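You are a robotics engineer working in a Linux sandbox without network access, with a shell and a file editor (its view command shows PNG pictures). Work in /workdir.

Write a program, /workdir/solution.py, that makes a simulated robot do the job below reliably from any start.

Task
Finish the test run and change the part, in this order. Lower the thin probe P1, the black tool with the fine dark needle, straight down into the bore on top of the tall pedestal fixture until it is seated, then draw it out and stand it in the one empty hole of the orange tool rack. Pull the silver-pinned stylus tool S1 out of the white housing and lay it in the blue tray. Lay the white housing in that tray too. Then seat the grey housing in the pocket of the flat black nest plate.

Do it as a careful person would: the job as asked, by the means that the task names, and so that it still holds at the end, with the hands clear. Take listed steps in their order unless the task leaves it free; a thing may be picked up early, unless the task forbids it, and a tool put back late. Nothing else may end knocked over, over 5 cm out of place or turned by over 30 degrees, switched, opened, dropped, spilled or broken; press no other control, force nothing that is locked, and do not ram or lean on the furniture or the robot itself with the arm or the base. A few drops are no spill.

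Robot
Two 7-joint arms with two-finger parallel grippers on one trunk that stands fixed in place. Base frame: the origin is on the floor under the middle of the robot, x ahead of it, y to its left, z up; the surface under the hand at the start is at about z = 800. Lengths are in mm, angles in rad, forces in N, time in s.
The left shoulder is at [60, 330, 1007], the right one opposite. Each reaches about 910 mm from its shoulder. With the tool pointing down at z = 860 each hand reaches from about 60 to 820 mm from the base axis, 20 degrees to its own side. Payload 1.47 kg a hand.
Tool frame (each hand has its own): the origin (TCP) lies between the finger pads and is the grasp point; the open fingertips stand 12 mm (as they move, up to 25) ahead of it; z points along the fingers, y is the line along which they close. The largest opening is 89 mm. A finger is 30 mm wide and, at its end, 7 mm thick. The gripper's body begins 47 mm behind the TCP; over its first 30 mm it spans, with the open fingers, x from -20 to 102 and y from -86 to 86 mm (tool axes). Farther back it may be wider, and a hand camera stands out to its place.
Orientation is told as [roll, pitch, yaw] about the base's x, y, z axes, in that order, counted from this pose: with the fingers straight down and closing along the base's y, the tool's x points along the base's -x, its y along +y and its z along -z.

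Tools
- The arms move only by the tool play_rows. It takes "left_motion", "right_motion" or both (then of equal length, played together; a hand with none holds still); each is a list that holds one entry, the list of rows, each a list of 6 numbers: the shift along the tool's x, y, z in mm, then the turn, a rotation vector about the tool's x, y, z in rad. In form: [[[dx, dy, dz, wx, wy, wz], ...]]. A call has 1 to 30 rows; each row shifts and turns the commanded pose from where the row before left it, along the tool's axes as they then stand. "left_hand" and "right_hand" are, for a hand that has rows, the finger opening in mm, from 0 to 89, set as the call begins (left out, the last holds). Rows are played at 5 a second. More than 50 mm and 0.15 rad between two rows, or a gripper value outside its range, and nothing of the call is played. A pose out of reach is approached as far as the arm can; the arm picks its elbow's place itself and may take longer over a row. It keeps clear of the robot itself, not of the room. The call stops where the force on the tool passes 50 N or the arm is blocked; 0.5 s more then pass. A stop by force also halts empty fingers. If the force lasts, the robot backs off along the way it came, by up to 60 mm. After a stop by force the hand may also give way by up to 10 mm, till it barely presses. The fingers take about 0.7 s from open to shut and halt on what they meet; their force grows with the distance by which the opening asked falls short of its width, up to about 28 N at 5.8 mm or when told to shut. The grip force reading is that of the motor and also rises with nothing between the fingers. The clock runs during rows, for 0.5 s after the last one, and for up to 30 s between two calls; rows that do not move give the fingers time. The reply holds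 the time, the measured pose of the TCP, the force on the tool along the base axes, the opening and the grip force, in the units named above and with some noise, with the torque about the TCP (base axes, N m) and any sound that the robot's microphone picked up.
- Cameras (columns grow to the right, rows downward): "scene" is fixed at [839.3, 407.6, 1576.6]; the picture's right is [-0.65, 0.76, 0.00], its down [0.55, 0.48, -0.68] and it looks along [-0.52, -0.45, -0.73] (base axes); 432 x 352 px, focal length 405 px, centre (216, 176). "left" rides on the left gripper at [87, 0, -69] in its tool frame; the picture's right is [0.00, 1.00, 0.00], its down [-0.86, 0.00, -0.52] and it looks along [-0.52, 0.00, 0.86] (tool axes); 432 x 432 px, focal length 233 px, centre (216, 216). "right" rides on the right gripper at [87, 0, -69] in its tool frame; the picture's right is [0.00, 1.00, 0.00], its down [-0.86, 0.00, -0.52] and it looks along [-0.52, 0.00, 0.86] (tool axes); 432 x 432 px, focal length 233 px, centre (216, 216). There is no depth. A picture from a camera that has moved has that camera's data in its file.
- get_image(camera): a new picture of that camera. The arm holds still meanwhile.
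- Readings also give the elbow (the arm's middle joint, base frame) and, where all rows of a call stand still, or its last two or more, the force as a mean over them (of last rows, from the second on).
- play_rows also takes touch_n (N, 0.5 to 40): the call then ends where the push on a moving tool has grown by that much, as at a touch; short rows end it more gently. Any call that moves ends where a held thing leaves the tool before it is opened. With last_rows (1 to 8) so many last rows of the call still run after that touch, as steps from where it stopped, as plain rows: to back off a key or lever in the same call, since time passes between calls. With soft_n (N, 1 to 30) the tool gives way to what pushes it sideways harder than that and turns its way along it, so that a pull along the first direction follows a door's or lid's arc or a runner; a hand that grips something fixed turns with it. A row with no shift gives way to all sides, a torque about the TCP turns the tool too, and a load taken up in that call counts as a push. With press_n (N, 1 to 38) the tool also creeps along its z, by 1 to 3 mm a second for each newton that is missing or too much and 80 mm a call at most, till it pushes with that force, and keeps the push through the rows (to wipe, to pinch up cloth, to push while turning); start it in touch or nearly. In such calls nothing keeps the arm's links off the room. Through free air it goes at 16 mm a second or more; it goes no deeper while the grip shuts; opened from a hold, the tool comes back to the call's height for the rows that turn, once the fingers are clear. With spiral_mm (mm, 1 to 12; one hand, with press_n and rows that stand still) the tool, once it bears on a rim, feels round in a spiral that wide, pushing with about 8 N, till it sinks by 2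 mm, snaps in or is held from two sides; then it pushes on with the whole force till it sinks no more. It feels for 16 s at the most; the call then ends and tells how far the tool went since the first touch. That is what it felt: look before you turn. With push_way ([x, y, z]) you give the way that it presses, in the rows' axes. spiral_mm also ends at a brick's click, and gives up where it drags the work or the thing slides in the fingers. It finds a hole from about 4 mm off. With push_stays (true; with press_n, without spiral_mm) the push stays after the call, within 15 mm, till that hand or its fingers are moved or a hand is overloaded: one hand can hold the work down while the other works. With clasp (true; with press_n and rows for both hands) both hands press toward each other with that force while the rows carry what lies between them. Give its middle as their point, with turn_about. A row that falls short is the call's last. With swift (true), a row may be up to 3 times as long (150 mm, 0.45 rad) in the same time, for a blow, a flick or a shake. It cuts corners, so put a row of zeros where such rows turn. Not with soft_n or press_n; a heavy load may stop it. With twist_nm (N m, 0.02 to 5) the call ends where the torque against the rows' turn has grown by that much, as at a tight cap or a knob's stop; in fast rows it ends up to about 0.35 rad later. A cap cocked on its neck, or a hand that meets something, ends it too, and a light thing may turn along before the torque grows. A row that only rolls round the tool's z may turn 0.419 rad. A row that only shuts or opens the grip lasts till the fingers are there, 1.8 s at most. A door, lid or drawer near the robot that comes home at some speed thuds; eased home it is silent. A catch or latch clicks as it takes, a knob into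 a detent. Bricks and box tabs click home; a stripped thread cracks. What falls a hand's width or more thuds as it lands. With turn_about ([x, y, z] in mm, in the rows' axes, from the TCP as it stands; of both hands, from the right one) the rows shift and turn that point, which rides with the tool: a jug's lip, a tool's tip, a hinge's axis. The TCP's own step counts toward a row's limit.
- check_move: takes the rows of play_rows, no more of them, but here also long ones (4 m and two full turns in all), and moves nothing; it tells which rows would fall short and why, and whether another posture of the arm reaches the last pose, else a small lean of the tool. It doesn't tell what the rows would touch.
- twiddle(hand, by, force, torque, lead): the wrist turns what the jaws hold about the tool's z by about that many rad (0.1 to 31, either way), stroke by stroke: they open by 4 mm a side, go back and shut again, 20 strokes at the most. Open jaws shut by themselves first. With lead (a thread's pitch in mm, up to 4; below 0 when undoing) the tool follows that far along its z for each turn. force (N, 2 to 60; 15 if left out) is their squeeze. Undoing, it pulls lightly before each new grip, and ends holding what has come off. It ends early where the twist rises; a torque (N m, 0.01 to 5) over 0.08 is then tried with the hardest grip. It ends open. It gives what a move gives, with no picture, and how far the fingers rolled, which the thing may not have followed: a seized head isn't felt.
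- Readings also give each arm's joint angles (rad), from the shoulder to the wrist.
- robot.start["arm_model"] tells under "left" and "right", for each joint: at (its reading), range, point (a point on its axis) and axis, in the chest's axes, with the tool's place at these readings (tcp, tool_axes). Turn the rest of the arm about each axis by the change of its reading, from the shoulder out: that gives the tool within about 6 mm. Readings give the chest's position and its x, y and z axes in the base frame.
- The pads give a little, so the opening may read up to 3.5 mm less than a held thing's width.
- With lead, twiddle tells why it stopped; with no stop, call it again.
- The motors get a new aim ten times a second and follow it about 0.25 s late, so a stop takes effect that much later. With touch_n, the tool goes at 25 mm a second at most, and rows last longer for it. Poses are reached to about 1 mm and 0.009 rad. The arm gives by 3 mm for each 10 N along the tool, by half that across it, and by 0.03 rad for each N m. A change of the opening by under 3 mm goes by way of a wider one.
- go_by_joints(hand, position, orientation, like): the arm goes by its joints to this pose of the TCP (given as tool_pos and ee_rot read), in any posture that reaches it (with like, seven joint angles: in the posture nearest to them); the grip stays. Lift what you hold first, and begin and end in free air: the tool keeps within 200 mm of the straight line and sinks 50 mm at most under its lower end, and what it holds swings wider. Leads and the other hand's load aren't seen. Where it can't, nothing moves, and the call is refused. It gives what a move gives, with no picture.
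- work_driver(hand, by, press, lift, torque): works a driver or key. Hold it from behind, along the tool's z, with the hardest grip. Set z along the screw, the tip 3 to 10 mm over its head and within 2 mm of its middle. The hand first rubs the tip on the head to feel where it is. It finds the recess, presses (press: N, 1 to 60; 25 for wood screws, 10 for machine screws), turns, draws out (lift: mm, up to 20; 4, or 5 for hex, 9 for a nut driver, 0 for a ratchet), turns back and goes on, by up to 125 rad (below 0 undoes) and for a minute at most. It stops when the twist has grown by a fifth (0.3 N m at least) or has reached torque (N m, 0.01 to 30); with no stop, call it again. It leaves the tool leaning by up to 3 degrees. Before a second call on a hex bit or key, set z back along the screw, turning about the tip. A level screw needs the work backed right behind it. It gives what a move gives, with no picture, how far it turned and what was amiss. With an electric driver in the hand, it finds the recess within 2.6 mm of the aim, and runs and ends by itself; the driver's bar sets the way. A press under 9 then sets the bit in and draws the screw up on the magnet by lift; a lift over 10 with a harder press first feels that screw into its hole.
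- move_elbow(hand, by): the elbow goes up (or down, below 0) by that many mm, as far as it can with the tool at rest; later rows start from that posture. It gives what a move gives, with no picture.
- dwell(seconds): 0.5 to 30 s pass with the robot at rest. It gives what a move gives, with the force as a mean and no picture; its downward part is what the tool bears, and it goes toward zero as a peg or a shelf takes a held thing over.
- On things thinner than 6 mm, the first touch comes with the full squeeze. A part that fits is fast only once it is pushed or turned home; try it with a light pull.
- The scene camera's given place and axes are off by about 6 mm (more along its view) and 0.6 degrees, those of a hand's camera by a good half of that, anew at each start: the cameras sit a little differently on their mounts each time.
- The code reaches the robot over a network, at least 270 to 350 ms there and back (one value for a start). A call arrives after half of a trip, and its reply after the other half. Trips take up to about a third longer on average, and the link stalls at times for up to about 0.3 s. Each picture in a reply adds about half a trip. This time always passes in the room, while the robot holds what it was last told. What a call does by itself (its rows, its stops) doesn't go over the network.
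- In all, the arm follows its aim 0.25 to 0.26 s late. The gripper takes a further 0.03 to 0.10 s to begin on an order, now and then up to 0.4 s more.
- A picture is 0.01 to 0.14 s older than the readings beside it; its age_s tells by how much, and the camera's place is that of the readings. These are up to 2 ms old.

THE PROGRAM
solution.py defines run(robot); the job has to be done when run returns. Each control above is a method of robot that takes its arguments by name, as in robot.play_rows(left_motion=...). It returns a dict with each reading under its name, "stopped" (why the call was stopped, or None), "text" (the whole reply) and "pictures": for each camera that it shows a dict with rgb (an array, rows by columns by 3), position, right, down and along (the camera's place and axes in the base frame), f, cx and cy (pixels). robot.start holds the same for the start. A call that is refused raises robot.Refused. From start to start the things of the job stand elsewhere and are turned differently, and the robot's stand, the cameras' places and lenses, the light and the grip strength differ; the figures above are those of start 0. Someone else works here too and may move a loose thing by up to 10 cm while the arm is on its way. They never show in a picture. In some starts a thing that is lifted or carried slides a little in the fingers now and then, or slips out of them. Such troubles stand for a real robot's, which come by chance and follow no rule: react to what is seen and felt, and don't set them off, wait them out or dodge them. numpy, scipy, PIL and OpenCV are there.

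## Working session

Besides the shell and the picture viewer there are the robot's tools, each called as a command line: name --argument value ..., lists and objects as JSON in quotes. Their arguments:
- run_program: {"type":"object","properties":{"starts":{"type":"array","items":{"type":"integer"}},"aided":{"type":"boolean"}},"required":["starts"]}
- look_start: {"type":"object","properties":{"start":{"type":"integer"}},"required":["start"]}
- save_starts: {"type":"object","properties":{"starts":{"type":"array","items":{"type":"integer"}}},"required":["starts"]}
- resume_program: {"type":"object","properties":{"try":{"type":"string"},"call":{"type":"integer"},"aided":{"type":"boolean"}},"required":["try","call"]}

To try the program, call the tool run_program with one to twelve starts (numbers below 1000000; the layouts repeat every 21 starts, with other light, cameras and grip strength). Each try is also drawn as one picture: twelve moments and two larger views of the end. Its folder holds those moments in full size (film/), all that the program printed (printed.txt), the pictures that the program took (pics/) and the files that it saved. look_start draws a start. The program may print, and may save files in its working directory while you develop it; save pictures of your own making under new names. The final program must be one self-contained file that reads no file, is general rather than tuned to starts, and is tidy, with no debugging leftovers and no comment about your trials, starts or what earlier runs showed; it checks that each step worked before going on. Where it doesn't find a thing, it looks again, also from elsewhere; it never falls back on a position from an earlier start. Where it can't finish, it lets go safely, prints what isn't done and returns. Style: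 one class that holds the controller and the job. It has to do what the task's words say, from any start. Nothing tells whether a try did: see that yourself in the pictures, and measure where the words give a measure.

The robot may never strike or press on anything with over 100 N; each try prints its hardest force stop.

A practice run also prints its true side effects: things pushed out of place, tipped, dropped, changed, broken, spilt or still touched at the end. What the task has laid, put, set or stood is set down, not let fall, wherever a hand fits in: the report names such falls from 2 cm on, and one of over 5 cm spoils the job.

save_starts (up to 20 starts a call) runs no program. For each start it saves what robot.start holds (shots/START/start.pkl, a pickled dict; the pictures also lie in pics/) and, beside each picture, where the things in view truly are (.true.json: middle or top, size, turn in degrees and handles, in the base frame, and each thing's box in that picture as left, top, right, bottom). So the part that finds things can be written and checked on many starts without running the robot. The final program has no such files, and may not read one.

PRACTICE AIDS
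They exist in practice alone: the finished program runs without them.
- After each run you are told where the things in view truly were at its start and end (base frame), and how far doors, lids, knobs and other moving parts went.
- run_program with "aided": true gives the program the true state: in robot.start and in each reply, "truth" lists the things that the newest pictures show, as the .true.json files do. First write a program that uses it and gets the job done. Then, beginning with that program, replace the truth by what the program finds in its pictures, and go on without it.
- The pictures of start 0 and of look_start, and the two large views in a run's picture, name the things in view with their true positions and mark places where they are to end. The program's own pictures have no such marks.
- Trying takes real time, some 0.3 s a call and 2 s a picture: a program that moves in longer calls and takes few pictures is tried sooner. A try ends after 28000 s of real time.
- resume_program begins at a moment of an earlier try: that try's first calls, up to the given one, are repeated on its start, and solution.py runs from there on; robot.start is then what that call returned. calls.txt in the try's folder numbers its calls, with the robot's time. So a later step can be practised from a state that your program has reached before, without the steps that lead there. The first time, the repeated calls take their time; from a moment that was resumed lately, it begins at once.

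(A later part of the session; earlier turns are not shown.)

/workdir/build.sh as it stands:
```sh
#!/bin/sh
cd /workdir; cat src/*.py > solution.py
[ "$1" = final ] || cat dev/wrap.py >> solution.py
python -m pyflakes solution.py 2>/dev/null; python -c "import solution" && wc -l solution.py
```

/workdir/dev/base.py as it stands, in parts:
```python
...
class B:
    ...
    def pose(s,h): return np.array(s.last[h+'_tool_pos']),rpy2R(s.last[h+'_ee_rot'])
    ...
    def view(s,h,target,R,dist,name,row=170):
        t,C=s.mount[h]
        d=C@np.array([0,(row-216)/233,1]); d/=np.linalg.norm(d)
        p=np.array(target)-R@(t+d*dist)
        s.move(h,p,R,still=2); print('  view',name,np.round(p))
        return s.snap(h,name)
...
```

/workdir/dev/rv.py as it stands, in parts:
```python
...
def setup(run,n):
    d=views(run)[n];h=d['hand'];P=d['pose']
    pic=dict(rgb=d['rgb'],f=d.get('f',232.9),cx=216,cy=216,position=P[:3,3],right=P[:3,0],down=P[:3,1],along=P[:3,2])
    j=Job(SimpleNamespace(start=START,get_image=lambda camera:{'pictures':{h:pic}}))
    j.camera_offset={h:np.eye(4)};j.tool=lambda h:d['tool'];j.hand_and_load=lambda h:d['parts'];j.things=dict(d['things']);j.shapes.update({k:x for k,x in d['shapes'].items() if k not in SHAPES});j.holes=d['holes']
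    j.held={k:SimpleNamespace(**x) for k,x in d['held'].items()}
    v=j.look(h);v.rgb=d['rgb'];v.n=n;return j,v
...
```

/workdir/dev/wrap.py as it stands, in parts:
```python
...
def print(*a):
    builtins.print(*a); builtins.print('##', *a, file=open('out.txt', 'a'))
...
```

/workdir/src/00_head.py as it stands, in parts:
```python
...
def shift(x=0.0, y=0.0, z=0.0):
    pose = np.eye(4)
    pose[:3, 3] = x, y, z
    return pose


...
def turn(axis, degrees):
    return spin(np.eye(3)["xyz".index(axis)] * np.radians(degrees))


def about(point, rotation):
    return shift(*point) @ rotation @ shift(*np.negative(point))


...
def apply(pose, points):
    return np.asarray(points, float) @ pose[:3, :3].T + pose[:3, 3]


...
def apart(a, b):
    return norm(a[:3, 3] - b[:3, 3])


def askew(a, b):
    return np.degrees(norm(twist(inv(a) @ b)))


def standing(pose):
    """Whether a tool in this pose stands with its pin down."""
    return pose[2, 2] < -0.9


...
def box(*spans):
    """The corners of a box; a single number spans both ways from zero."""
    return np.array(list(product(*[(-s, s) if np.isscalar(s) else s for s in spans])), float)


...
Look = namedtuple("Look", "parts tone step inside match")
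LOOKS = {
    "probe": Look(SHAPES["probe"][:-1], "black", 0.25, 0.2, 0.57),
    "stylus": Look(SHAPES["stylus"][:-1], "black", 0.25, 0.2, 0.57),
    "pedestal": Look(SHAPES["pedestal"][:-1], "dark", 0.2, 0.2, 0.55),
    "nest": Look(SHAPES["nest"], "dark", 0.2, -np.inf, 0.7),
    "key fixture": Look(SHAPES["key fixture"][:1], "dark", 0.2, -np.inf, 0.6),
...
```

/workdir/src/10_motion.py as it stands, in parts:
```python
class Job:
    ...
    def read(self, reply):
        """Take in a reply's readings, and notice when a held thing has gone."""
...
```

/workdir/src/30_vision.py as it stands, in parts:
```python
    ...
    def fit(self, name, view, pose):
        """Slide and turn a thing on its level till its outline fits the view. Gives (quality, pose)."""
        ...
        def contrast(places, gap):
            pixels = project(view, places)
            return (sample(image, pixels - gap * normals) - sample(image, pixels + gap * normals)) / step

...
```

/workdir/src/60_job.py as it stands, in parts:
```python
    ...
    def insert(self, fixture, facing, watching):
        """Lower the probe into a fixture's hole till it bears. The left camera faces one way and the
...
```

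View /workdir/dev/v.png

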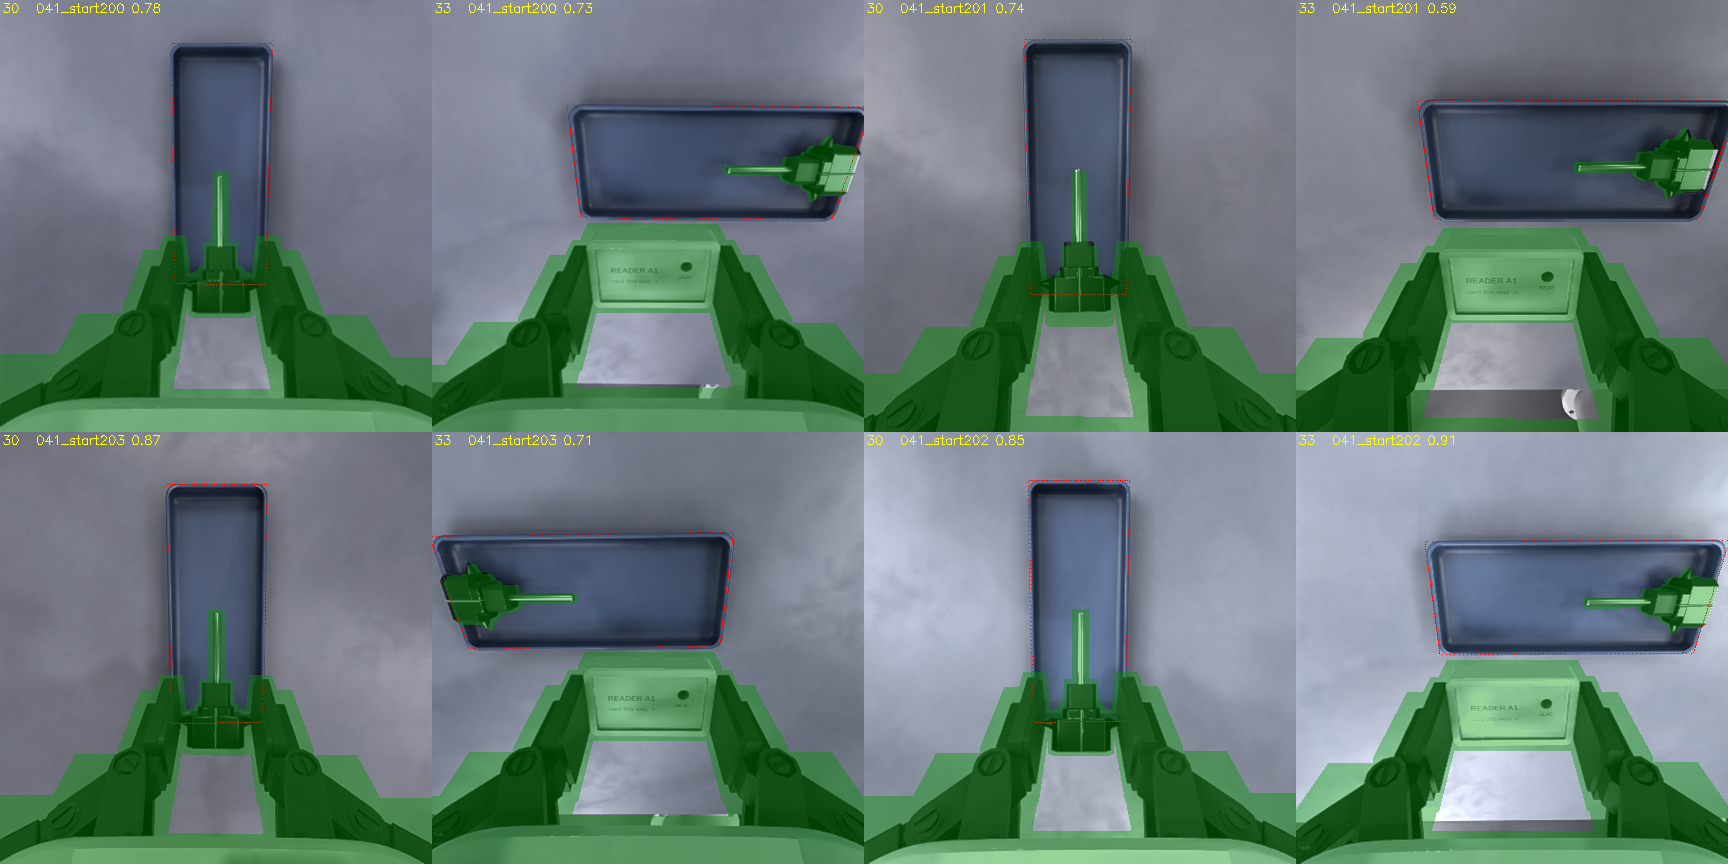

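```bash
cd /workdir && python - <<'E'
import sys
sys.path.insert(0,'dev'); from ed import sub
sub('''        quality = np.clip(contrast(apply(pose, points), 1.3), 0, 1).mean() * seen.mean() ** 0.25
''','''        slack = 1.3 * max(1, GAPD / apply(inv(view.pose), pose[:3, 3])[2])
        quality = np.clip(contrast(apply(pose, points), slack), 0, 1).mean() * seen.mean() ** 0.25
''')
E
cat > dev/t21.py <<'E'
import rv
from rv import *
import re,collections
from multiprocessing import Pool
def one(run):
    out=[]
    for name,n in re.findall(r'confirm\(([a-z ]+) view(\d+)',open(f'/workdir/runs/{run}/out.txt').read()):
        j,v=setup(run,int(n))
        if name not in j.things: continue
        P=j.things[name]; d=apply(inv(v.pose),P[:3,3])[2]
        if d>185: continue
        r=[]
        for g in (0,200):
            rv.GAPD=g
            q,p=j.fit(name,v,P)
            f=[j.fit(name,v,W) for W in [shift(20)@p,shift(0,20)@p,shift(-20)@p,about(p[:3,3],turn('z',45))@p,about(p[:3,3],turn('z',90))@p]]
            f=[a for a,b in f if apart(b,p)>6 or 15<askew(b,p)<165]
            r+=[q,max(f,default=0)]
        out.append((name+(' up' if standing(P) else ''),d,*r))
    return out
runs=[os.path.basename(p) for p in sorted(glob.glob('/workdir/runs/041_*'))]
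D=collections.defaultdict(list)
for o in Pool(4).map(one,runs):
    for x in o: D[x[0]].append(x[1:])
for k,a in D.items():
    a=np.array(a); print(k,len(a),'d',a[:,0].mean().round(),'true',np.sort(a[:,1])[:4],'->',np.sort(a[:,3])[:4],'false',np.sort(a[:,2])[-3:],'->',np.sort(a[:,4])[-3:])
E
cd dev && OMP_NUM_THREADS=1 python t21.py
```

```text
stylus up 13 d 124.0 true [0.8  0.82 0.82 0.89] -> [0.86 0.87 0.9  0.91] false [0.73 0.74 0.78] -> [0.86 0.86 0.87]
tray 16 d 166.0 true [0.59 0.71 0.73 0.74] -> [0.63 0.76 0.8  0.81] false [0.52 0.53 0.57] -> [0.53 0.54 0.58]
nest 8 d 143.0 true [0.7  0.85 0.91 0.91] -> [0.79 0.91 0.93 0.95] false [0.6  0.62 0.63] -> [0.61 0.62 0.63]
grey housing 16 d 162.0 true [0.95 0.95 0.95 0.95] -> [0.96 0.96 0.97 0.97] false [0.55 0.64 0.65] -> [0.57 0.67 0.67]
rack 4 d 182.0 true [0.7  0.74 0.76 0.81] -> [0.7  0.76 0.77 0.82] false [0.39 0.39 0.4 ] -> [0.4 0.4 0.4]
probe 1 d 185.0 true [0.91] -> [0.91] false [0.38] -> [0.39]
```

```bash
cd /workdir && python - <<'E'
import sys
sys.path.insert(0,'dev'); from ed import sub
sub('''        slack = 1.3 * max(1, GAPD / apply(inv(view.pose), pose[:3, 3])[2])
        quality = np.clip(contrast(apply(pose, points), slack), 0, 1).mean() * seen.mean() ** 0.25
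''','''        quality = np.clip(contrast(apply(pose, points), 1.3), 0, 1).mean() * seen.mean() ** 0.25
''')
E
cat > dev/t22.py <<'E'
import rv
from rv import *
import re,collections
from multiprocessing import Pool
def rb(a,b,c,z): return np.vstack([box(a,b-c,z),box(a-c,b,z)])
M={'84 34':[box(84,34,(0,14))],'83 34':[box(83,34,(0,14))],'83 33.3':[box(83,33.3,(0,14))],'83.5 33.5':[box(83.5,33.5,(0,14))],'82.5 33':[box(82.5,33,(0,14))],'r 83.5 33.5':[rb(83.5,33.5,3,(0,14))],'r 84 34':[rb(84,34,3,(0,14))],'r 84 34 12':[rb(84,34,3,(0,12))],'r 83.5 34 12':[rb(83.5,34,3,(0,12))],'84 34 11':[box(84,34,(0,11))]}
def one(run):
    out=[]
    for name,n in re.findall(r'confirm\((tray) view(\d+)',open(f'/workdir/runs/{run}/out.txt').read()):
        j,v=setup(run,int(n)); r=[]
        for k,m in M.items():
            LOOKS['tray']=LOOKS['tray']._replace(parts=m); r.append(j.fit(name,v,j.things[name])[0])
        out.append(r)
    return out
runs=[os.path.basename(p) for p in sorted(glob.glob('/workdir/runs/041_*'))]
A=np.array(sum(Pool(4).map(one,runs),[]))
for k,a in zip(M,A.T): print(k,np.sort(a)[:7],a.mean().round(3))
E
cd dev && OMP_NUM_THREADS=1 python t22.py
```

```text
84 34 [0.59 0.71 0.73 0.74 0.76 0.76 0.77] 0.872
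83 34 [0.57 0.62 0.68 0.7  0.73 0.73 0.74] 0.802
83 33.3 [0.51 0.51 0.54 0.54 0.55 0.55 0.55] 0.635
83.5 33.5 [0.52 0.53 0.54 0.56 0.59 0.6  0.6 ] 0.707
82.5 33 [0.48 0.49 0.51 0.52 0.53 0.53 0.53] 0.585
r 83.5 33.5 [0.53 0.53 0.53 0.57 0.59 0.61 0.61] 0.725
r 84 34 [0.63 0.76 0.78 0.78 0.79 0.79 0.8 ] 0.901
r 84 34 12 [0.52 0.56 0.58 0.58 0.6  0.6  0.61] 0.734
r 83.5 34 12 [0.52 0.55 0.58 0.58 0.59 0.59 0.6 ] 0.699
84 34 11 [0.51 0.52 0.53 0.54 0.55 0.55 0.55] 0.64
```

```bash
cd /workdir/dev && sed -i "s/^M=.*/M={(a,b,c,z):[rb(a,b,c,(0,z))] for a,b,c,z in [(84,34,0,14),(84,34.5,0,14),(84.5,34.5,0,14),(85,35,0,14),(84,34.5,3,14),(84.5,34.5,3,14),(84.5,34.5,4,14),(85,35,3,14),(84,34,3,15),(84,34,3,16),(85,35,3,13)]}/" t22.py && OMP_NUM_THREADS=1 python t22.py
```

```text
(84, 34, 0, 14) [0.59 0.71 0.73 0.74 0.76 0.76 0.77] 0.872
(84, 34.5, 0, 14) [0.8  0.81 0.85 0.85 0.85 0.85 0.85] 0.903
(84.5, 34.5, 0, 14) [0.79 0.84 0.85 0.85 0.85 0.85 0.85] 0.912
(85, 35, 0, 14) [0.69 0.75 0.75 0.77 0.78 0.83 0.84] 0.884
(84, 34.5, 3, 14) [0.83 0.85 0.87 0.88 0.88 0.88 0.89] 0.933
(84.5, 34.5, 3, 14) [0.8  0.86 0.88 0.88 0.89 0.89 0.89] 0.943
(84.5, 34.5, 4, 14) [0.82 0.88 0.89 0.89 0.9  0.9  0.9 ] 0.95
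(85, 35, 3, 14) [0.7  0.75 0.76 0.77 0.78 0.86 0.86] 0.911
(84, 34, 3, 15) [0.8  0.85 0.86 0.88 0.88 0.89 0.89] 0.934
(84, 34, 3, 16) [0.7  0.72 0.75 0.79 0.83 0.85 0.87] 0.923
(85, 35, 3, 13) [0.8  0.86 0.87 0.87 0.87 0.88 0.88] 0.938
```

```bash
cd /workdir && python - <<'E'
import sys
sys.path.insert(0,'dev'); from ed import sub
sub('''Look([box(84, 34, (0, 14))], "blue"''','''Look([np.vstack([box(84.5, 30.5, (0, 14)), box(80.5, 34.5, (0, 14))])], "blue"''')
E
./build.sh; awk 'length>120' src/*.py; grep -v "settle -> True" runs/041_start113/out.txt | sed 's/^ *//' | cut -c1-150 | sed -n '/test_run/,/lay_stylus/p' | grep -v "candidates\|confirm(nest\|confirm(stylus" | head -90
```

```text
1375 solution.py
117 test_run()
117 insert(pedestal)
117 pick(probe)
139 confirm(probe view17) -> True 0.86 <603.5 45.1 810.0|x106.5 z106 t90.0>
148 sink -> True err [0.2 0.  1.6] F [-0.6, -0.6, -0.7] low 803.59
153 close_on(probe right <595.2 71.9 827.1|x106.5 z85 t0.3>) -> None w 12.8 f 25.3 G <-28.1 0.0 17.0|x-180.0 z0 t90.3>
154 pick -> right 
154 hand_over()
176 close_on(probe left <538.7 -25.3 864.6|x10.0 z-85 t55.9>) -> None w 19.8 f 26.0 G <-0.1 0.0 17.6|x90.0 z0 t167.8>
! glide the probe slipped out of the fingers w 56.0 0.0
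## While seating probe P1 in the pedestal's bore: the probe slipped out of the fingers
193 test_run()
193 insert(pedestal)
193 find(probe)
206 pick(probe)
206 pick(probe)
221 confirm(probe view20) -> True 0.79 <627.2 -36.8 810.0|x-58.3 z-58 t90.0>
230 sink -> True err [0.3 0.5 2.4] F [0.8, 0.3, 0.8] low 804.40
237 close_on(probe right <630.0 -54.3 836.5|x-70.8 z-35 t38.7>) -> None w 13.8 f 25.6 G <-29.0 -0.0 13.0|x179.5 z-0 t124.9>
239 pick -> right 
239 put_aside(right)
239 put(right)
260 line -> False err [0.2 0.4 6.6] 0.0 F [0.0, -0.4, -0.5]
260 sink -> False err [ 0.4  0.6 -2. ] F [0.0, -0.4, -0.5] low 799.99
263 pick(probe)
271 confirm(probe view21) -> True 0.88 <541.8 -40.4 810.0|x92.6 z93 t90.0>
280 sink -> True err [1.  0.4 1.9] F [-0.3, -0.6, 0.9] low 803.83
284 close_on(probe right <540.4 -12.2 826.8|x93.0 z93 t0.4>) -> None w 13.0 f 26.0 G <-28.3 -0.0 16.6|x-180.0 z0 t90.4>
285 pick -> right 
285 hand_over()
307 close_on(probe left <539.3 -25.3 864.3|x10.6 z-84 t55.9>) -> None w 20.1 f 26.3 G <-0.2 0.0 17.5|x90.0 z0 t168.4>
! glide the probe slipped out of the fingers w 55.9 0.1
## While seating probe P1 in the pedestal's bore: the probe slipped out of the fingers
320 test_run()
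320 insert(pedestal)
320 find(probe)
334 pick(probe)
350 confirm(probe view24) -> True 0.85 <610.3 -107.4 810.0|x-138.8 z-139 t90.0>
359 sink -> True err [ 0.1 -0.4  2. ] F [0.4, 0.0, 0.5] low 804.03
363 close_on(probe right <589.1 -126.0 827.1|x-138.7 z10 t0.3>) -> None w 12.8 f 25.8 G <-28.1 0.0 17.2|x0.0 z0 t89.7>
365 pick -> right 
365 hand_over()
384 close_on(probe left <538.3 -25.4 864.9|x10.3 z-84 t55.9>) -> None w 20.1 f 26.5 G <-0.3 0.0 17.3|x90.0 z-0 t168.1>
! glide the probe slipped out of the fingers w 55.7 0.0
## While seating probe P1 in the pedestal's bore: the probe slipped out of the fingers
399 test_run()
399 insert(pedestal)
399 find(probe)
413 pick(probe)
427 confirm(probe view27) -> True 0.87 <663.9 36.4 810.0|x58.2 z58 t90.0>
438 sink -> True err [ 0.3 -0.1  2.3] F [0.0, -0.8, 0.1] low 804.31
441 close_on(probe right <674.5 63.7 833.6|x58.1 z-33 t18.4>) -> None w 13.4 f 25.2 G <-28.6 0.0 24.3|x-45.7 z-0 t89.7>
442 pick -> right 
442 hand_over()
464 close_on(probe left <538.8 -25.1 865.0|x9.8 z-85 t56.1>) -> None w 19.9 f 25.7 G <0.1 0.0 17.5|x90.0 z-0 t167.9>
484 confirm(pedestal view28) -> True 0.80 <646.9 140.6 800.0|x89.7 z0 t180.0>
489 sight_needle(pedestal [646.9 140.6 882. ]) -> [646.3 141.  882. ] G <-0.5 -0.1 17.4|x89.9 z-2 t166.8> tip [ 1.1 -0.4 32.5]
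493 sight_needle(pedestal [646.3 141.  882. ]) -> [646.3 141.  882. ] G <-0.4 -0.1 16.3|x89.9 z-2 t167.0> tip [-0.2 -0.  11.1]
498 sink -> True err [-0.  -0.4  3.8] F [-0.2, 0.0, -0.6] low 885.78
516 line -> False err [ 0.2 -0.1  6.9] 0.0 F [-0.6, 0.8, 2.6]
516 sink -> False err [  0.3  -0.2 -32.4] F [-0.6, 0.8, 2.6] low 849.59
516 insert -> 32.40 click True
522 rack_probe()
522 insert(rack)
533 confirm(rack view33) -> True 0.81 <400.0 250.4 800.0|x89.8 z0 t180.0>
538 sight_needle(rack [400.1 304.4 840. ]) -> [400.5 303.4 840. ] G <1.2 0.2 16.8|x89.9 z-2 t168.5> tip [-1.6 -0.9 31.3]
542 sight_needle(rack [400.5 303.4 840. ]) -> [400.3 303.8 840. ] G <-0.1 0.2 16.8|x89.9 z-2 t168.0> tip [ 0.1  0.4 11.8]
548 sink -> True err [ 0.5 -0.8  3.3] F [0.7, 0.3, 0.0] low 843.29
! line the probe slipped out of the fingers w 0.0 0.0
## While standing P1 in the rack: the probe slipped out of the fingers
558 rack_probe()
558 find(probe)
572 stands_in(probe rack view38) -> True 0.99 <400.8 303.1 860.0|x-135.8 z98 t0.0>
572 pick(probe)
572 lay_stylus()
```

run_program --starts '[204,205,206,207,208,209,210,211,212,213,214,215]'

```text
start 204: the program ran to its end; ended at 595 s after 333 calls; force stops 0; side effects: none; picture: runs/042_start204/film.png
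truly, at the start (base frame, mm): thin probe tool middle [597.0, 67.0, 810.0], turned -164.0 degrees; pedestal fixture bore top [647.0, 141.0, 850.0], turned -90.0 degrees; left tool rack hole top [400.0, 304.0, 804.0], turned -90.0 degrees; stylus tool middle [689.0, -44.0, 843.0], turned -84.0 degrees; blue parts tray top [400.0, -130.0, 803.0], turned -90.0 degrees; reader housing middle [684.0, -27.0, 814.0], turned -90.0 degrees; reader housing middle [272.0, 131.0, 807.0], turned -143.0 degrees; nest plate pocket top [684.0, -27.0, 807.0], turned -90.0 degrees; stylus tool middle [400.0, 196.0, 838.0], turned -90.0 degrees; thick probe tool middle [400.0, 249.0, 837.0], turned -90.0 degrees; tool rack middle [400.0, 250.0, 820.0], turned -90.0 degrees; pedestal fixture middle [647.0, 141.0, 841.0], turned -90.0 degrees; parts tray middle [400.0, -130.0, 807.0], turned -90.0 degrees; key tool middle [700.0, 344.0, 850.0], turned -90.0 degrees; rotary fixture middle [700.0, 334.0, 820.0], turned -90.0 degrees; nest plate middle [684.0, -27.0, 805.0], turned -90.0 degrees
truly, at the end (base frame, mm): thin probe tool middle [401.0, 304.0, 837.0], turned -44.0 degrees; pedestal fixture bore top [646.0, 142.0, 850.0], turned -90.0 degrees; left tool rack hole top [400.0, 304.0, 804.0], turned -90.0 degrees; stylus tool middle [401.0, -175.0, 814.0], turned 179.0 degrees; blue parts tray top [400.0, -130.0, 803.0], turned -90.0 degrees; reader housing middle [401.0, -93.0, 811.0], turned -90.0 degrees; reader housing middle [684.0, -27.0, 814.0], turned -90.0 degrees; nest plate pocket top [684.0, -27.0, 807.0], turned -90.0 degrees; memory card middle [268.0, -540.0, 820.0], turned -90.0 degrees; thick probe tool middle [400.0, 249.0, 837.0], turned -90.0 degrees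; memory card middle [240.0, -540.0, 820.0], turned -90.0 degrees; memory card middle [212.0, -540.0, 820.0], turned -90.0 degrees; card stand middle [240.0, -540.0, 807.0], turned -90.0 degrees; tool rack middle [400.0, 250.0, 820.0], turned -90.0 degrees; stylus tool middle [400.0, 196.0, 838.0], turned -90.0 degrees; first block dowel pin middle [290.0, -650.0, 825.0], slid to 0.0 (shut 0.0, open 12.0)
truly, parts that move: slotted core turns from 0 (shut) to 90 (open) degrees: 0 at the start, 0 to 0 on the way, 0 at the end; first block dowel pin slides from 0 (shut) to 12 (open) mm: 0 at the start, 0 to 0 on the way, 0 at the end
While laying the white housing in the tray: the white housing slipped out of the fingers
While laying the white housing in the tray: the white housing is not in the right hand
The job is done.

start 205: the program ran to its end; ended at 557 s after 303 calls; force stops 0; side effects: none; picture: runs/042_start205/film.png
truly, at the start (base frame, mm): thin probe tool middle [597.0, -33.0, 810.0], turned -164.0 degrees; pedestal fixture bore top [647.0, 41.0, 850.0], turned -90.0 degrees; left tool rack hole top [400.0, 204.0, 804.0], turned -90.0 degrees; stylus tool middle [689.0, -144.0, 843.0], turned -84.0 degrees; blue parts tray top [400.0, -230.0, 803.0], turned -90.0 degrees; reader housing middle [684.0, -128.0, 814.0], turned -90.0 degrees; reader housing middle [296.0, 140.0, 807.0], turned 23.0 degrees; nest plate pocket top [684.0, -128.0, 807.0], turned -90.0 degrees; stylus tool middle [400.0, 96.0, 838.0], turned -90.0 degrees; thick probe tool middle [400.0, 149.0, 837.0], turned -90.0 degrees; tool rack middle [400.0, 150.0, 820.0], turned -90.0 degrees; parts tray middle [400.0, -230.0, 807.0], turned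 -90.0 degrees; pedestal fixture middle [647.0, 41.0, 841.0], turned -90.0 degrees; key tool middle [700.0, 244.0, 850.0], turned -90.0 degrees; rotary fixture middle [700.0, 234.0, 820.0], turned -90.0 degrees
truly, at the end (base frame, mm): thin probe tool middle [399.0, 205.0, 837.0], turned -45.0 degrees; pedestal fixture bore top [646.0, 42.0, 850.0], turned -90.0 degrees; left tool rack hole top [400.0, 204.0, 804.0], turned -90.0 degrees; stylus tool middle [400.0, -273.0, 814.0], turned 180.0 degrees; blue parts tray top [400.0, -230.0, 803.0], turned -90.0 degrees; reader housing middle [400.0, -193.0, 811.0], turned -90.0 degrees; reader housing middle [685.0, -127.0, 814.0], turned 91.0 degrees; nest plate pocket top [684.0, -127.0, 807.0], turned -90.0 degrees; memory card middle [268.0, -640.0, 820.0], turned -90.0 degrees; parts tray middle [400.0, -230.0, 807.0], turned -90.0 degrees; memory card middle [240.0, -640.0, 820.0], turned -90.0 degrees; memory card middle [212.0, -640.0, 820.0], turned -90.0 degrees; card stand middle [240.0, -640.0, 807.0], turned -90.0 degrees; thick probe tool middle [400.0, 149.0, 837.0], turned -90.0 degrees; hex peg middle [410.0, 715.0, 834.0], turned -90.0 degrees; check weight middle [260.0, 710.0, 835.0], turned -90.0 degrees
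truly, parts that move: slotted core turns from 0 (shut) to 90 (open) degrees: 0 at the start, 0 to 0 on the way, 0 at the end
The job is done.

start 206: the program ran to its end; ended at 516 s after 296 calls; force stops 0; side effects: none; picture: runs/042_start206/film.png
truly, at the start (base frame, mm): thin probe tool middle [597.0, 17.0, 810.0], turned -164.0 degrees; pedestal fixture bore top [647.0, 91.0, 850.0], turned -90.0 degrees; left tool rack hole top [400.0, 254.0, 804.0], turned -90.0 degrees; stylus tool middle [689.0, -94.0, 843.0], turned -84.0 degrees; blue parts tray top [400.0, -180.0, 803.0], turned -90.0 degrees; reader housing middle [684.0, -78.0, 814.0], turned -90.0 degrees; reader housing middle [207.0, 109.0, 807.0], turned -129.0 degrees; nest plate pocket top [684.0, -78.0, 807.0], turned -90.0 degrees; stylus tool middle [400.0, 146.0, 838.0], turned -90.0 degrees; thick probe tool middle [400.0, 199.0, 837.0], turned -90.0 degrees; tool rack middle [400.0, 200.0, 820.0], turned -90.0 degrees; parts tray middle [400.0, -180.0, 807.0], turned -90.0 degrees; pedestal fixture middle [647.0, 91.0, 841.0], turned -90.0 degrees; nest plate middle [684.0, -78.0, 805.0], turned -90.0 degrees; key tool middle [700.0, 294.0, 850.0], turned -90.0 degrees
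truly, at the end (base frame, mm): thin probe tool middle [400.0, 253.0, 837.0], turned -45.0 degrees; pedestal fixture bore top [646.0, 92.0, 850.0], turned -90.0 degrees; left tool rack hole top [400.0, 254.0, 804.0], turned -90.0 degrees; stylus tool middle [401.0, -222.0, 814.0], turned 179.0 degrees; blue parts tray top [400.0, -180.0, 803.0], turned -90.0 degrees; reader housing middle [401.0, -142.0, 811.0], turned -90.0 degrees; reader housing middle [685.0, -78.0, 814.0], turned -90.0 degrees; nest plate pocket top [684.0, -77.0, 807.0], turned -90.0 degrees; memory card middle [268.0, -590.0, 820.0], turned -90.0 degrees; memory card middle [240.0, -590.0, 820.0], turned -90.0 degrees; thick probe tool middle [400.0, 199.0, 837.0], turned -90.0 degrees; memory card middle [212.0, -590.0, 820.0], turned -90.0 degrees; card stand middle [240.0, -590.0, 807.0], turned -90.0 degrees; tool rack middle [400.0, 200.0, 820.0], turned -90.0 degrees; stylus tool middle [400.0, 146.0, 838.0], turned -90.0 degrees; first block dowel pin middle [290.0, -700.0, 825.0], slid to 0.0 (shut 0.0, open 12.0)
truly, parts that move: slotted core turns from 0 (shut) to 90 (open) degrees: 0 at the start, 0 to 0 on the way, 0 at the end; first block dowel pin slides from 0 (shut) to 12 (open) mm: 0 at the start, 0 to 0 on the way, 0 at the end
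While seating the grey housing in the nest plate: the grey housing slipped out of the fingers
The job is done.

start 207: the program ran to its end; ended at 576 s after 339 calls; force stops 0; side effects: none; picture: runs/042_start207/film.png
truly, at the start (base frame, mm): thin probe tool middle [597.0, 67.0, 810.0], turned -164.0 degrees; pedestal fixture bore top [647.0, 141.0, 850.0], turned -90.0 degrees; left tool rack hole top [400.0, 304.0, 804.0], turned -90.0 degrees; stylus tool middle [689.0, -44.0, 843.0], turned -84.0 degrees; blue parts tray top [400.0, -130.0, 803.0], turned -90.0 degrees; reader housing middle [684.0, -28.0, 814.0], turned -90.0 degrees; reader housing middle [198.0, 93.0, 807.0], turned 32.0 degrees; nest plate pocket top [684.0, -28.0, 807.0], turned -90.0 degrees; parts tray middle [400.0, -130.0, 807.0], turned -90.0 degrees; stylus tool middle [400.0, 196.0, 838.0], turned -90.0 degrees; thick probe tool middle [400.0, 249.0, 837.0], turned -90.0 degrees; tool rack middle [400.0, 250.0, 820.0], turned -90.0 degrees; nest plate middle [684.0, -28.0, 805.0], turned -90.0 degrees
truly, at the end (base frame, mm): thin probe tool middle [399.0, 305.0, 837.0], turned -45.0 degrees; pedestal fixture bore top [646.0, 142.0, 850.0], turned -90.0 degrees; left tool rack hole top [399.0, 304.0, 804.0], turned -90.0 degrees; stylus tool middle [401.0, -170.0, 814.0], turned 179.0 degrees; blue parts tray top [400.0, -130.0, 803.0], turned -90.0 degrees; reader housing middle [399.0, -94.0, 811.0], turned -90.0 degrees; reader housing middle [684.0, -30.0, 814.0], turned 90.0 degrees; nest plate pocket top [684.0, -29.0, 807.0], turned -90.0 degrees; thick probe tool middle [400.0, 249.0, 837.0], turned -90.0 degrees; memory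 card middle [268.0, -540.0, 820.0], turned -90.0 degrees; memory card middle [240.0, -540.0, 820.0], turned -90.0 degrees; memory card middle [212.0, -540.0, 820.0], turned -90.0 degrees; card stand middle [240.0, -540.0, 807.0], turned -90.0 degrees; tool rack middle [400.0, 250.0, 820.0], turned -90.0 degrees; stylus tool middle [400.0, 196.0, 838.0], turned -90.0 degrees; first block dowel pin middle [290.0, -650.0, 825.0], slid to 0.0 (shut 0.0, open 12.0)
truly, parts that move: slotted core turns from 0 (shut) to 90 (open) degrees: 0 at the start, 0 to 0 on the way, 0 at the end; first block dowel pin slides from 0 (shut) to 12 (open) mm: 0 at the start, 0 to 0 on the way, 0 at the end
The job is done.

start 208: the program ran to its end; ended at 550 s after 306 calls; force stops 0; side effects: none; picture: runs/042_start208/film.png
truly, at the start (base frame, mm): thin probe tool middle [647.0, -33.0, 810.0], turned -164.0 degrees; pedestal fixture bore top [697.0, 41.0, 850.0], turned -90.0 degrees; left tool rack hole top [450.0, 204.0, 804.0], turned -90.0 degrees; stylus tool middle [739.0, -144.0, 843.0], turned -84.0 degrees; blue parts tray top [450.0, -230.0, 803.0], turned -90.0 degrees; reader housing middle [734.0, -128.0, 814.0], turned -90.0 degrees; reader housing middle [255.0, -213.0, 807.0], turned -158.0 degrees; nest plate pocket top [734.0, -128.0, 807.0], turned -90.0 degrees; stylus tool middle [450.0, 96.0, 838.0], turned -90.0 degrees; thick probe tool middle [450.0, 149.0, 837.0], turned -90.0 degrees; parts tray middle [450.0, -230.0, 807.0], turned -90.0 degrees; tool rack middle [450.0, 150.0, 820.0], turned -90.0 degrees; pedestal fixture middle [697.0, 41.0, 841.0], turned -90.0 degrees
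truly, at the end (base frame, mm): thin probe tool middle [450.0, 203.0, 837.0], turned -45.0 degrees; pedestal fixture bore top [697.0, 42.0, 850.0], turned -90.0 degrees; left tool rack hole top [450.0, 204.0, 804.0], turned -90.0 degrees; stylus tool middle [450.0, -273.0, 814.0], turned 180.0 degrees; blue parts tray top [450.0, -230.0, 803.0], turned -90.0 degrees; reader housing middle [451.0, -192.0, 811.0], turned -91.0 degrees; reader housing middle [730.0, -127.0, 814.0], turned -90.0 degrees; nest plate pocket top [731.0, -128.0, 807.0], turned -90.0 degrees; memory card middle [318.0, -640.0, 820.0], turned -90.0 degrees; memory card middle [290.0, -640.0, 820.0], turned -90.0 degrees; memory card middle [262.0, -640.0, 820.0], turned -90.0 degrees; card stand middle [290.0, -640.0, 807.0], turned -90.0 degrees; parts tray middle [450.0, -230.0, 807.0], turned -90.0 degrees; thick probe tool middle [450.0, 149.0, 837.0], turned -90.0 degrees; check weight middle [310.0, 710.0, 835.0], turned -90.0 degrees; hex peg middle [460.0, 715.0, 834.0], turned -90.0 degrees
truly, parts that move: slotted core turns from 0 (shut) to 90 (open) degrees: 0 at the start, 0 to 0 on the way, 0 at the end
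While laying the white housing in the tray: the white housing slipped out of the fingers
The job is done.

start 209: the program ran to its end; ended at 506 s after 278 calls; force stops 0; side effects: none; picture: runs/042_start209/film.png
truly, at the start (base frame, mm): thin probe tool middle [597.0, -33.0, 810.0], turned -164.0 degrees; pedestal fixture bore top [647.0, 41.0, 850.0], turned -90.0 degrees; left tool rack hole top [400.0, 204.0, 804.0], turned -90.0 degrees; stylus tool middle [689.0, -144.0, 843.0], turned -84.0 degrees; blue parts tray top [400.0, -230.0, 803.0], turned -90.0 degrees; reader housing middle [684.0, -128.0, 814.0], turned -90.0 degrees; reader housing middle [428.0, -90.0, 807.0], turned -161.0 degrees; nest plate pocket top [684.0, -128.0, 807.0], turned -90.0 degrees; stylus tool middle [400.0, 96.0, 838.0], turned -90.0 degrees; thick probe tool middle [400.0, 149.0, 837.0], turned -90.0 degrees; tool rack middle [400.0, 150.0, 820.0], turned -90.0 degrees; parts tray middle [400.0, -230.0, 807.0], turned -90.0 degrees; pedestal fixture middle [647.0, 41.0, 841.0], turned -90.0 degrees; key tool middle [700.0, 244.0, 850.0], turned -90.0 degrees
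truly, at the end (base frame, mm): thin probe tool middle [400.0, 204.0, 837.0], turned -45.0 degrees; pedestal fixture bore top [646.0, 41.0, 850.0], turned -90.0 degrees; left tool rack hole top [399.0, 204.0, 804.0], turned -90.0 degrees; stylus tool middle [401.0, -185.0, 814.0], turned 2.0 degrees; blue parts tray top [400.0, -230.0, 803.0], turned -90.0 degrees; reader housing middle [400.0, -267.0, 811.0], turned -90.0 degrees; reader housing middle [685.0, -127.0, 814.0], turned -90.0 degrees; nest plate pocket top [685.0, -127.0, 807.0], turned -90.0 degrees; memory card middle [268.0, -640.0, 820.0], turned -90.0 degrees; parts tray middle [400.0, -230.0, 807.0], turned -90.0 degrees; memory card middle [240.0, -640.0, 820.0], turned -90.0 degrees; memory card middle [212.0, -640.0, 820.0], turned -90.0 degrees; card stand middle [240.0, -640.0, 807.0], turned -90.0 degrees; thick probe tool middle [400.0, 149.0, 837.0], turned -90.0 degrees; tool rack middle [400.0, 150.0, 820.0], turned -90.0 degrees; stylus tool middle [400.0, 96.0, 838.0], turned -90.0 degrees
truly, parts that move: slotted core turns from 0 (shut) to 90 (open) degrees: 0 at the start, 0 to 0 on the way, 0 at the end
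The job is done.

start 210: the program ran to its end; ended at 477 s after 272 calls; force stops 0; side effects: none; picture: runs/042_start210/film.png
truly, at the start (base frame, mm): thin probe tool middle [597.0, 17.0, 810.0], turned -164.0 degrees; pedestal fixture bore top [647.0, 91.0, 850.0], turned -90.0 degrees; left tool rack hole top [400.0, 254.0, 804.0], turned -90.0 degrees; stylus tool middle [689.0, -94.0, 843.0], turned -84.0 degrees; blue parts tray top [400.0, -180.0, 803.0], turned -90.0 degrees; reader housing middle [684.0, -78.0, 814.0], turned -90.0 degrees; reader housing middle [299.0, 135.0, 807.0], turned 172.0 degrees; nest plate pocket top [684.0, -78.0, 807.0], turned -90.0 degrees; stylus tool middle [400.0, 146.0, 838.0], turned -90.0 degrees; thick probe tool middle [400.0, 199.0, 837.0], turned -90.0 degrees; tool rack middle [400.0, 200.0, 820.0], turned -90.0 degrees; parts tray middle [400.0, -180.0, 807.0], turned -90.0 degrees; pedestal fixture middle [647.0, 91.0, 841.0], turned -90.0 degrees; key tool middle [700.0, 294.0, 850.0], turned -90.0 degrees; nest plate middle [684.0, -78.0, 805.0], turned -90.0 degrees
truly, at the end (base frame, mm): thin probe tool middle [400.0, 255.0, 837.0], turned -45.0 degrees; pedestal fixture bore top [646.0, 91.0, 850.0], turned -90.0 degrees; left tool rack hole top [400.0, 254.0, 804.0], turned -90.0 degrees; stylus tool middle [400.0, -224.0, 814.0], turned 180.0 degrees; blue parts tray top [400.0, -180.0, 803.0], turned -90.0 degrees; reader housing middle [401.0, -143.0, 811.0], turned -90.0 degrees; reader housing middle [684.0, -77.0, 814.0], turned 91.0 degrees; nest plate pocket top [684.0, -77.0, 807.0], turned -90.0 degrees; memory card middle [268.0, -590.0, 820.0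], turned -90.0 degrees; memory card middle [240.0, -590.0, 820.0], turned -90.0 degrees; thick probe tool middle [400.0, 199.0, 837.0], turned -90.0 degrees; memory card middle [212.0, -590.0, 820.0], turned -90.0 degrees; card stand middle [240.0, -590.0, 807.0], turned -90.0 degrees; tool rack middle [400.0, 200.0, 820.0], turned -90.0 degrees; stylus tool middle [400.0, 146.0, 838.0], turned -90.0 degrees; first block dowel pin middle [290.0, -700.0, 825.0], slid to 0.0 (shut 0.0, open 12.0)
truly, parts that move: slotted core turns from 0 (shut) to 90 (open) degrees: 0 at the start, 0 to 0 on the way, 0 at the end; first block dowel pin slides from 0 (shut) to 12 (open) mm: 0 at the start, 0 to 0 on the way, 0 at the end
The job is done.

start 211: the program ran to its end; ended at 585 s after 330 calls; force stops 0; side effects: none; picture: runs/042_start211/film.png
truly, at the start (base frame, mm): thin probe tool middle [647.0, 17.0, 810.0], turned -164.0 degrees; pedestal fixture bore top [697.0, 91.0, 850.0], turned -90.0 degrees; left tool rack hole top [450.0, 254.0, 804.0], turned -90.0 degrees; stylus tool middle [739.0, -94.0, 843.0], turned -84.0 degrees; blue parts tray top [450.0, -180.0, 803.0], turned -90.0 degrees; reader housing middle [734.0, -78.0, 814.0], turned -90.0 degrees; reader housing middle [350.0, 183.0, 807.0], turned -148.0 degrees; nest plate pocket top [734.0, -78.0, 807.0], turned -90.0 degrees; stylus tool middle [450.0, 146.0, 838.0], turned -90.0 degrees; thick probe tool middle [450.0, 199.0, 837.0], turned -90.0 degrees; parts tray middle [450.0, -180.0, 807.0], turned -90.0 degrees; tool rack middle [450.0, 200.0, 820.0], turned -90.0 degrees; pedestal fixture middle [697.0, 91.0, 841.0], turned -90.0 degrees;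 nest plate middle [734.0, -78.0, 805.0], turned -90.0 degrees
truly, at the end (base frame, mm): thin probe tool middle [450.0, 254.0, 837.0], turned -45.0 degrees; pedestal fixture bore top [698.0, 91.0, 850.0], turned -90.0 degrees; left tool rack hole top [450.0, 254.0, 804.0], turned -90.0 degrees; stylus tool middle [448.0, -224.0, 814.0], turned 178.0 degrees; blue parts tray top [450.0, -180.0, 803.0], turned -90.0 degrees; reader housing middle [450.0, -142.0, 811.0], turned -90.0 degrees; reader housing middle [734.0, -77.0, 814.0], turned -89.0 degrees; nest plate pocket top [734.0, -77.0, 807.0], turned -90.0 degrees; memory card middle [318.0, -590.0, 820.0], turned -90.0 degrees; memory card middle [290.0, -590.0, 820.0], turned -90.0 degrees; memory card middle [262.0, -590.0, 820.0], turned -90.0 degrees; card stand middle [290.0, -590.0, 807.0], turned -90.0 degrees; thick probe tool middle [450.0, 199.0, 837.0], turned -90.0 degrees; tool rack middle [450.0, 200.0, 820.0], turned -90.0 degrees; first block dowel pin middle [340.0, -700.0, 825.0], slid to 0.0 (shut 0.0, open 12.0); stylus tool middle [450.0, 146.0, 838.0], turned -90.0 degrees
truly, parts that move: slotted core turns from 0 (shut) to 90 (open) degrees: 0 at the start, 0 to 0 on the way, 0 at the end; scale power key slides from 0 (shut) to 1 (open) mm: -0 at the start, -0 to -0 on the way, -0 at the end; first block dowel pin slides from 0 (shut) to 12 (open) mm: 0 at the start, 0 to 0 on the way, 0 at the end
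While seating probe P1 in the pedestal's bore: the right hand met something on its way to the probe
While seating the grey housing in the nest plate: the grey housing slipped out of the fingers
The job is done.

start 212: the program ran to its end; ended at 559 s after 322 calls; force stops 0; side effects: none; picture: runs/042_start212/film.png
truly, at the start (base frame, mm): thin probe tool middle [647.0, 67.0, 810.0], turned -164.0 degrees; pedestal fixture bore top [697.0, 141.0, 850.0], turned -90.0 degrees; left tool rack hole top [450.0, 304.0, 804.0], turned -90.0 degrees; stylus tool middle [739.0, -44.0, 843.0], turned -84.0 degrees; blue parts tray top [450.0, -130.0, 803.0], turned -90.0 degrees; reader housing middle [734.0, -28.0, 814.0], turned -90.0 degrees; reader housing middle [254.0, 164.0, 807.0], turned 134.0 degrees; nest plate pocket top [734.0, -28.0, 807.0], turned -90.0 degrees; thick probe tool middle [450.0, 249.0, 837.0], turned -90.0 degrees; stylus tool middle [450.0, 196.0, 838.0], turned -90.0 degrees; tool rack middle [450.0, 250.0, 820.0], turned -90.0 degrees; parts tray middle [450.0, -130.0, 807.0], turned -90.0 degrees; pedestal fixture middle [697.0, 141.0, 841.0], turned -90.0 degrees; key tool middle [750.0, 344.0, 850.0], turned -90.0 degrees
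truly, at the end (base frame, mm): thin probe tool middle [451.0, 303.0, 837.0], turned -45.0 degrees; pedestal fixture bore top [696.0, 141.0, 850.0], turned -90.0 degrees; left tool rack hole top [452.0, 302.0, 804.0], turned -91.0 degrees; stylus tool middle [451.0, -174.0, 814.0], turned 179.0 degrees; blue parts tray top [450.0, -130.0, 803.0], turned -90.0 degrees; reader housing middle [450.0, -93.0, 811.0], turned -90.0 degrees; reader housing middle [734.0, -27.0, 814.0], turned 89.0 degrees; nest plate pocket top [734.0, -28.0, 807.0], turned -90.0 degrees; memory card middle [318.0, -540.0, 820.0], turned -90.0 degrees; memory card middle [290.0, -540.0, 820.0], turned -90.0 degrees; memory card middle [262.0, -540.0, 820.0], turned -90.0 degrees; card stand middle [290.0, -540.0, 807.0], turned -90.0 degrees; thick probe tool middle [451.0, 247.0, 837.0], turned -91.0 degrees; first block dowel pin middle [340.0, -650.0, 825.0], slid to 0.0 (shut 0.0, open 12.0); tool rack middle [452.0, 248.0, 820.0], turned -91.0 degrees; stylus tool middle [451.0, 194.0, 838.0], turned -91.0 degrees
truly, parts that move: slotted core turns from 0 (shut) to 90 (open) degrees: 0 at the start, 0 to 0 on the way, 0 at the end; scale power key slides from 0 (shut) to 1 (open) mm: -0 at the start, -0 to -0 on the way, -0 at the end; first block dowel pin slides from 0 (shut) to 12 (open) mm: 0 at the start, 0 to 0 on the way, 0 at the end
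While laying the white housing in the tray: the white housing slipped out of the fingers
The job is done.

start 213: the program ran to its end; ended at 725 s after 396 calls; force stops 0; side effects: none; picture: runs/042_start213/film.png
truly, at the start (base frame, mm): thin probe tool middle [647.0, 17.0, 810.0], turned -164.0 degrees; pedestal fixture bore top [697.0, 91.0, 850.0], turned -90.0 degrees; left tool rack hole top [450.0, 254.0, 804.0], turned -90.0 degrees; stylus tool middle [739.0, -94.0, 843.0], turned -84.0 degrees; blue parts tray top [450.0, -180.0, 803.0], turned -90.0 degrees; reader housing middle [734.0, -78.0, 814.0], turned -90.0 degrees; reader housing middle [352.0, -53.0, 807.0], turned -114.0 degrees; nest plate pocket top [734.0, -78.0, 807.0], turned -90.0 degrees; stylus tool middle [450.0, 146.0, 838.0], turned -90.0 degrees; thick probe tool middle [450.0, 199.0, 837.0], turned -90.0 degrees; tool rack middle [450.0, 200.0, 820.0], turned -90.0 degrees; parts tray middle [450.0, -180.0, 807.0], turned -90.0 degrees; pedestal fixture middle [697.0, 91.0, 841.0], turned -90.0 degrees
truly, at the end (base frame, mm): thin probe tool middle [450.0, 254.0, 837.0], turned -44.0 degrees; pedestal fixture bore top [696.0, 92.0, 850.0], turned -90.0 degrees; left tool rack hole top [450.0, 254.0, 804.0], turned -90.0 degrees; stylus tool middle [450.0, -220.0, 814.0], turned 179.0 degrees; blue parts tray top [450.0, -180.0, 803.0], turned -90.0 degrees; reader housing middle [450.0, -143.0, 811.0], turned -90.0 degrees; reader housing middle [735.0, -77.0, 814.0], turned -90.0 degrees; nest plate pocket top [734.0, -77.0, 807.0], turned -90.0 degrees; memory card middle [318.0, -590.0, 820.0], turned -90.0 degrees; memory card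 middle [290.0, -590.0, 820.0], turned -90.0 degrees; memory card middle [262.0, -590.0, 820.0], turned -90.0 degrees; card stand middle [290.0, -590.0, 807.0], turned -90.0 degrees; thick probe tool middle [450.0, 199.0, 837.0], turned -90.0 degrees; tool rack middle [450.0, 200.0, 820.0], turned -90.0 degrees; first block dowel pin middle [340.0, -700.0, 825.0], slid to 0.0 (shut 0.0, open 12.0); stylus tool middle [450.0, 146.0, 838.0], turned -90.0 degrees
truly, parts that move: slotted core turns from 0 (shut) to 90 (open) degrees: 0 at the start, 0 to 0 on the way, 0 at the end; first block dowel pin slides from 0 (shut) to 12 (open) mm: 0 at the start, 0 to 0 on the way, 0 at the end
While seating probe P1 in the pedestal's bore: the probe slipped out of the fingers
While seating probe P1 in the pedestal's bore: the probe slipped out of the fingers
While laying stylus S1 in the tray: the stylus slipped out of the fingers
The job is done.

start 214: the program ran to its end; ended at 493 s after 275 calls; force stops 0; side effects: none; picture: runs/042_start214/film.png
truly, at the start (base frame, mm): thin probe tool middle [597.0, -33.0, 810.0], turned -164.0 degrees; pedestal fixture bore top [647.0, 41.0, 850.0], turned -90.0 degrees; left tool rack hole top [400.0, 204.0, 804.0], turned -90.0 degrees; stylus tool middle [689.0, -144.0, 843.0], turned -84.0 degrees; blue parts tray top [400.0, -230.0, 803.0], turned -90.0 degrees; reader housing middle [684.0, -128.0, 814.0], turned -90.0 degrees; reader housing middle [261.0, 45.0, 807.0], turned -135.0 degrees; nest plate pocket top [684.0, -128.0, 807.0], turned -90.0 degrees; stylus tool middle [400.0, 96.0, 838.0], turned -90.0 degrees; thick probe tool middle [400.0, 149.0, 837.0], turned -90.0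 degrees; parts tray middle [400.0, -230.0, 807.0], turned -90.0 degrees; tool rack middle [400.0, 150.0, 820.0], turned -90.0 degrees; pedestal fixture middle [647.0, 41.0, 841.0], turned -90.0 degrees; nest plate middle [684.0, -128.0, 805.0], turned -90.0 degrees; key tool middle [700.0, 244.0, 850.0], turned -90.0 degrees
truly, at the end (base frame, mm): thin probe tool middle [400.0, 204.0, 837.0], turned -45.0 degrees; pedestal fixture bore top [646.0, 41.0, 850.0], turned -90.0 degrees; left tool rack hole top [400.0, 204.0, 804.0], turned -90.0 degrees; stylus tool middle [401.0, -276.0, 814.0], turned 178.0 degrees; blue parts tray top [400.0, -230.0, 803.0], turned -90.0 degrees; reader housing middle [400.0, -192.0, 811.0], turned -90.0 degrees; reader housing middle [684.0, -127.0, 814.0], turned -90.0 degrees; nest plate pocket top [684.0, -127.0, 807.0], turned -90.0 degrees; memory card middle [268.0, -640.0, 820.0], turned -90.0 degrees; parts tray middle [400.0, -230.0, 807.0], turned -90.0 degrees; memory card middle [240.0, -640.0, 820.0], turned -90.0 degrees; memory card middle [212.0, -640.0, 820.0], turned -90.0 degrees; card stand middle [240.0, -640.0, 807.0], turned -90.0 degrees; thick probe tool middle [400.0, 149.0, 837.0], turned -90.0 degrees; hex peg middle [410.0, 715.0, 834.0], turned -90.0 degrees; check weight middle [260.0, 710.0, 835.0], turned -90.0 degrees
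truly, parts that move: slotted core turns from 0 (shut) to 90 (open) degrees: 0 at the start, 0 to 0 on the way, 0 at the end
The job is done.

start 215: the program ran to its end; ended at 608 s after 348 calls; force stops 0; side effects: none; picture: runs/042_start215/film.png
truly, at the start (base frame, mm): thin probe tool middle [647.0, -33.0, 810.0], turned -164.0 degrees; pedestal fixture bore top [697.0, 41.0, 850.0], turned -90.0 degrees; left tool rack hole top [450.0, 204.0, 804.0], turned -90.0 degrees; stylus tool middle [739.0, -144.0, 843.0], turned -84.0 degrees; blue parts tray top [450.0, -230.0, 803.0], turned -90.0 degrees; reader housing middle [734.0, -128.0, 814.0], turned -90.0 degrees; reader housing middle [259.0, -182.0, 807.0], turned 9.0 degrees; nest plate pocket top [734.0, -128.0, 807.0], turned -90.0 degrees; stylus tool middle [450.0, 96.0, 838.0], turned -90.0 degrees; parts tray middle [450.0, -230.0, 807.0], turned -90.0 degrees; thick probe tool middle [450.0, 149.0, 837.0], turned -90.0 degrees; tool rack middle [450.0, 150.0, 820.0], turned -90.0 degrees; nest plate middle [734.0, -128.0, 805.0], turned -90.0 degrees; pedestal fixture middle [697.0, 41.0, 841.0], turned -90.0 degrees
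truly, at the end (base frame, mm): thin probe tool middle [450.0, 204.0, 837.0], turned -45.0 degrees; pedestal fixture bore top [697.0, 41.0, 850.0], turned -90.0 degrees; left tool rack hole top [450.0, 204.0, 804.0], turned -90.0 degrees; stylus tool middle [450.0, -270.0, 814.0], turned -178.0 degrees; blue parts tray top [450.0, -230.0, 803.0], turned -90.0 degrees; reader housing middle [451.0, -194.0, 811.0], turned -90.0 degrees; reader housing middle [734.0, -127.0, 814.0], turned 91.0 degrees; nest plate pocket top [734.0, -127.0, 807.0], turned -90.0 degrees; memory card middle [318.0, -640.0, 820.0], turned -90.0 degrees; memory card middle [290.0, -640.0, 820.0], turned -90.0 degrees; memory card middle [262.0, -640.0, 820.0], turned -90.0 degrees; card stand middle [290.0, -640.0, 807.0], turned -90.0 degrees; parts tray middle [450.0, -230.0, 807.0], turned -90.0 degrees; thick probe tool middle [450.0, 149.0, 837.0], turned -90.0 degrees; check weight middle [310.0, 710.0, 835.0], turned -90.0 degrees; hex peg middle [460.0, 715.0, 834.0], turned -90.0 degrees
truly, parts that move: slotted core turns from 0 (shut) to 90 (open) degrees: 0 at the start, 0 to 0 on the way, 0 at the end
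While seating probe P1 in the pedestal's bore: the probe slipped out of the fingers
The job is done.
```

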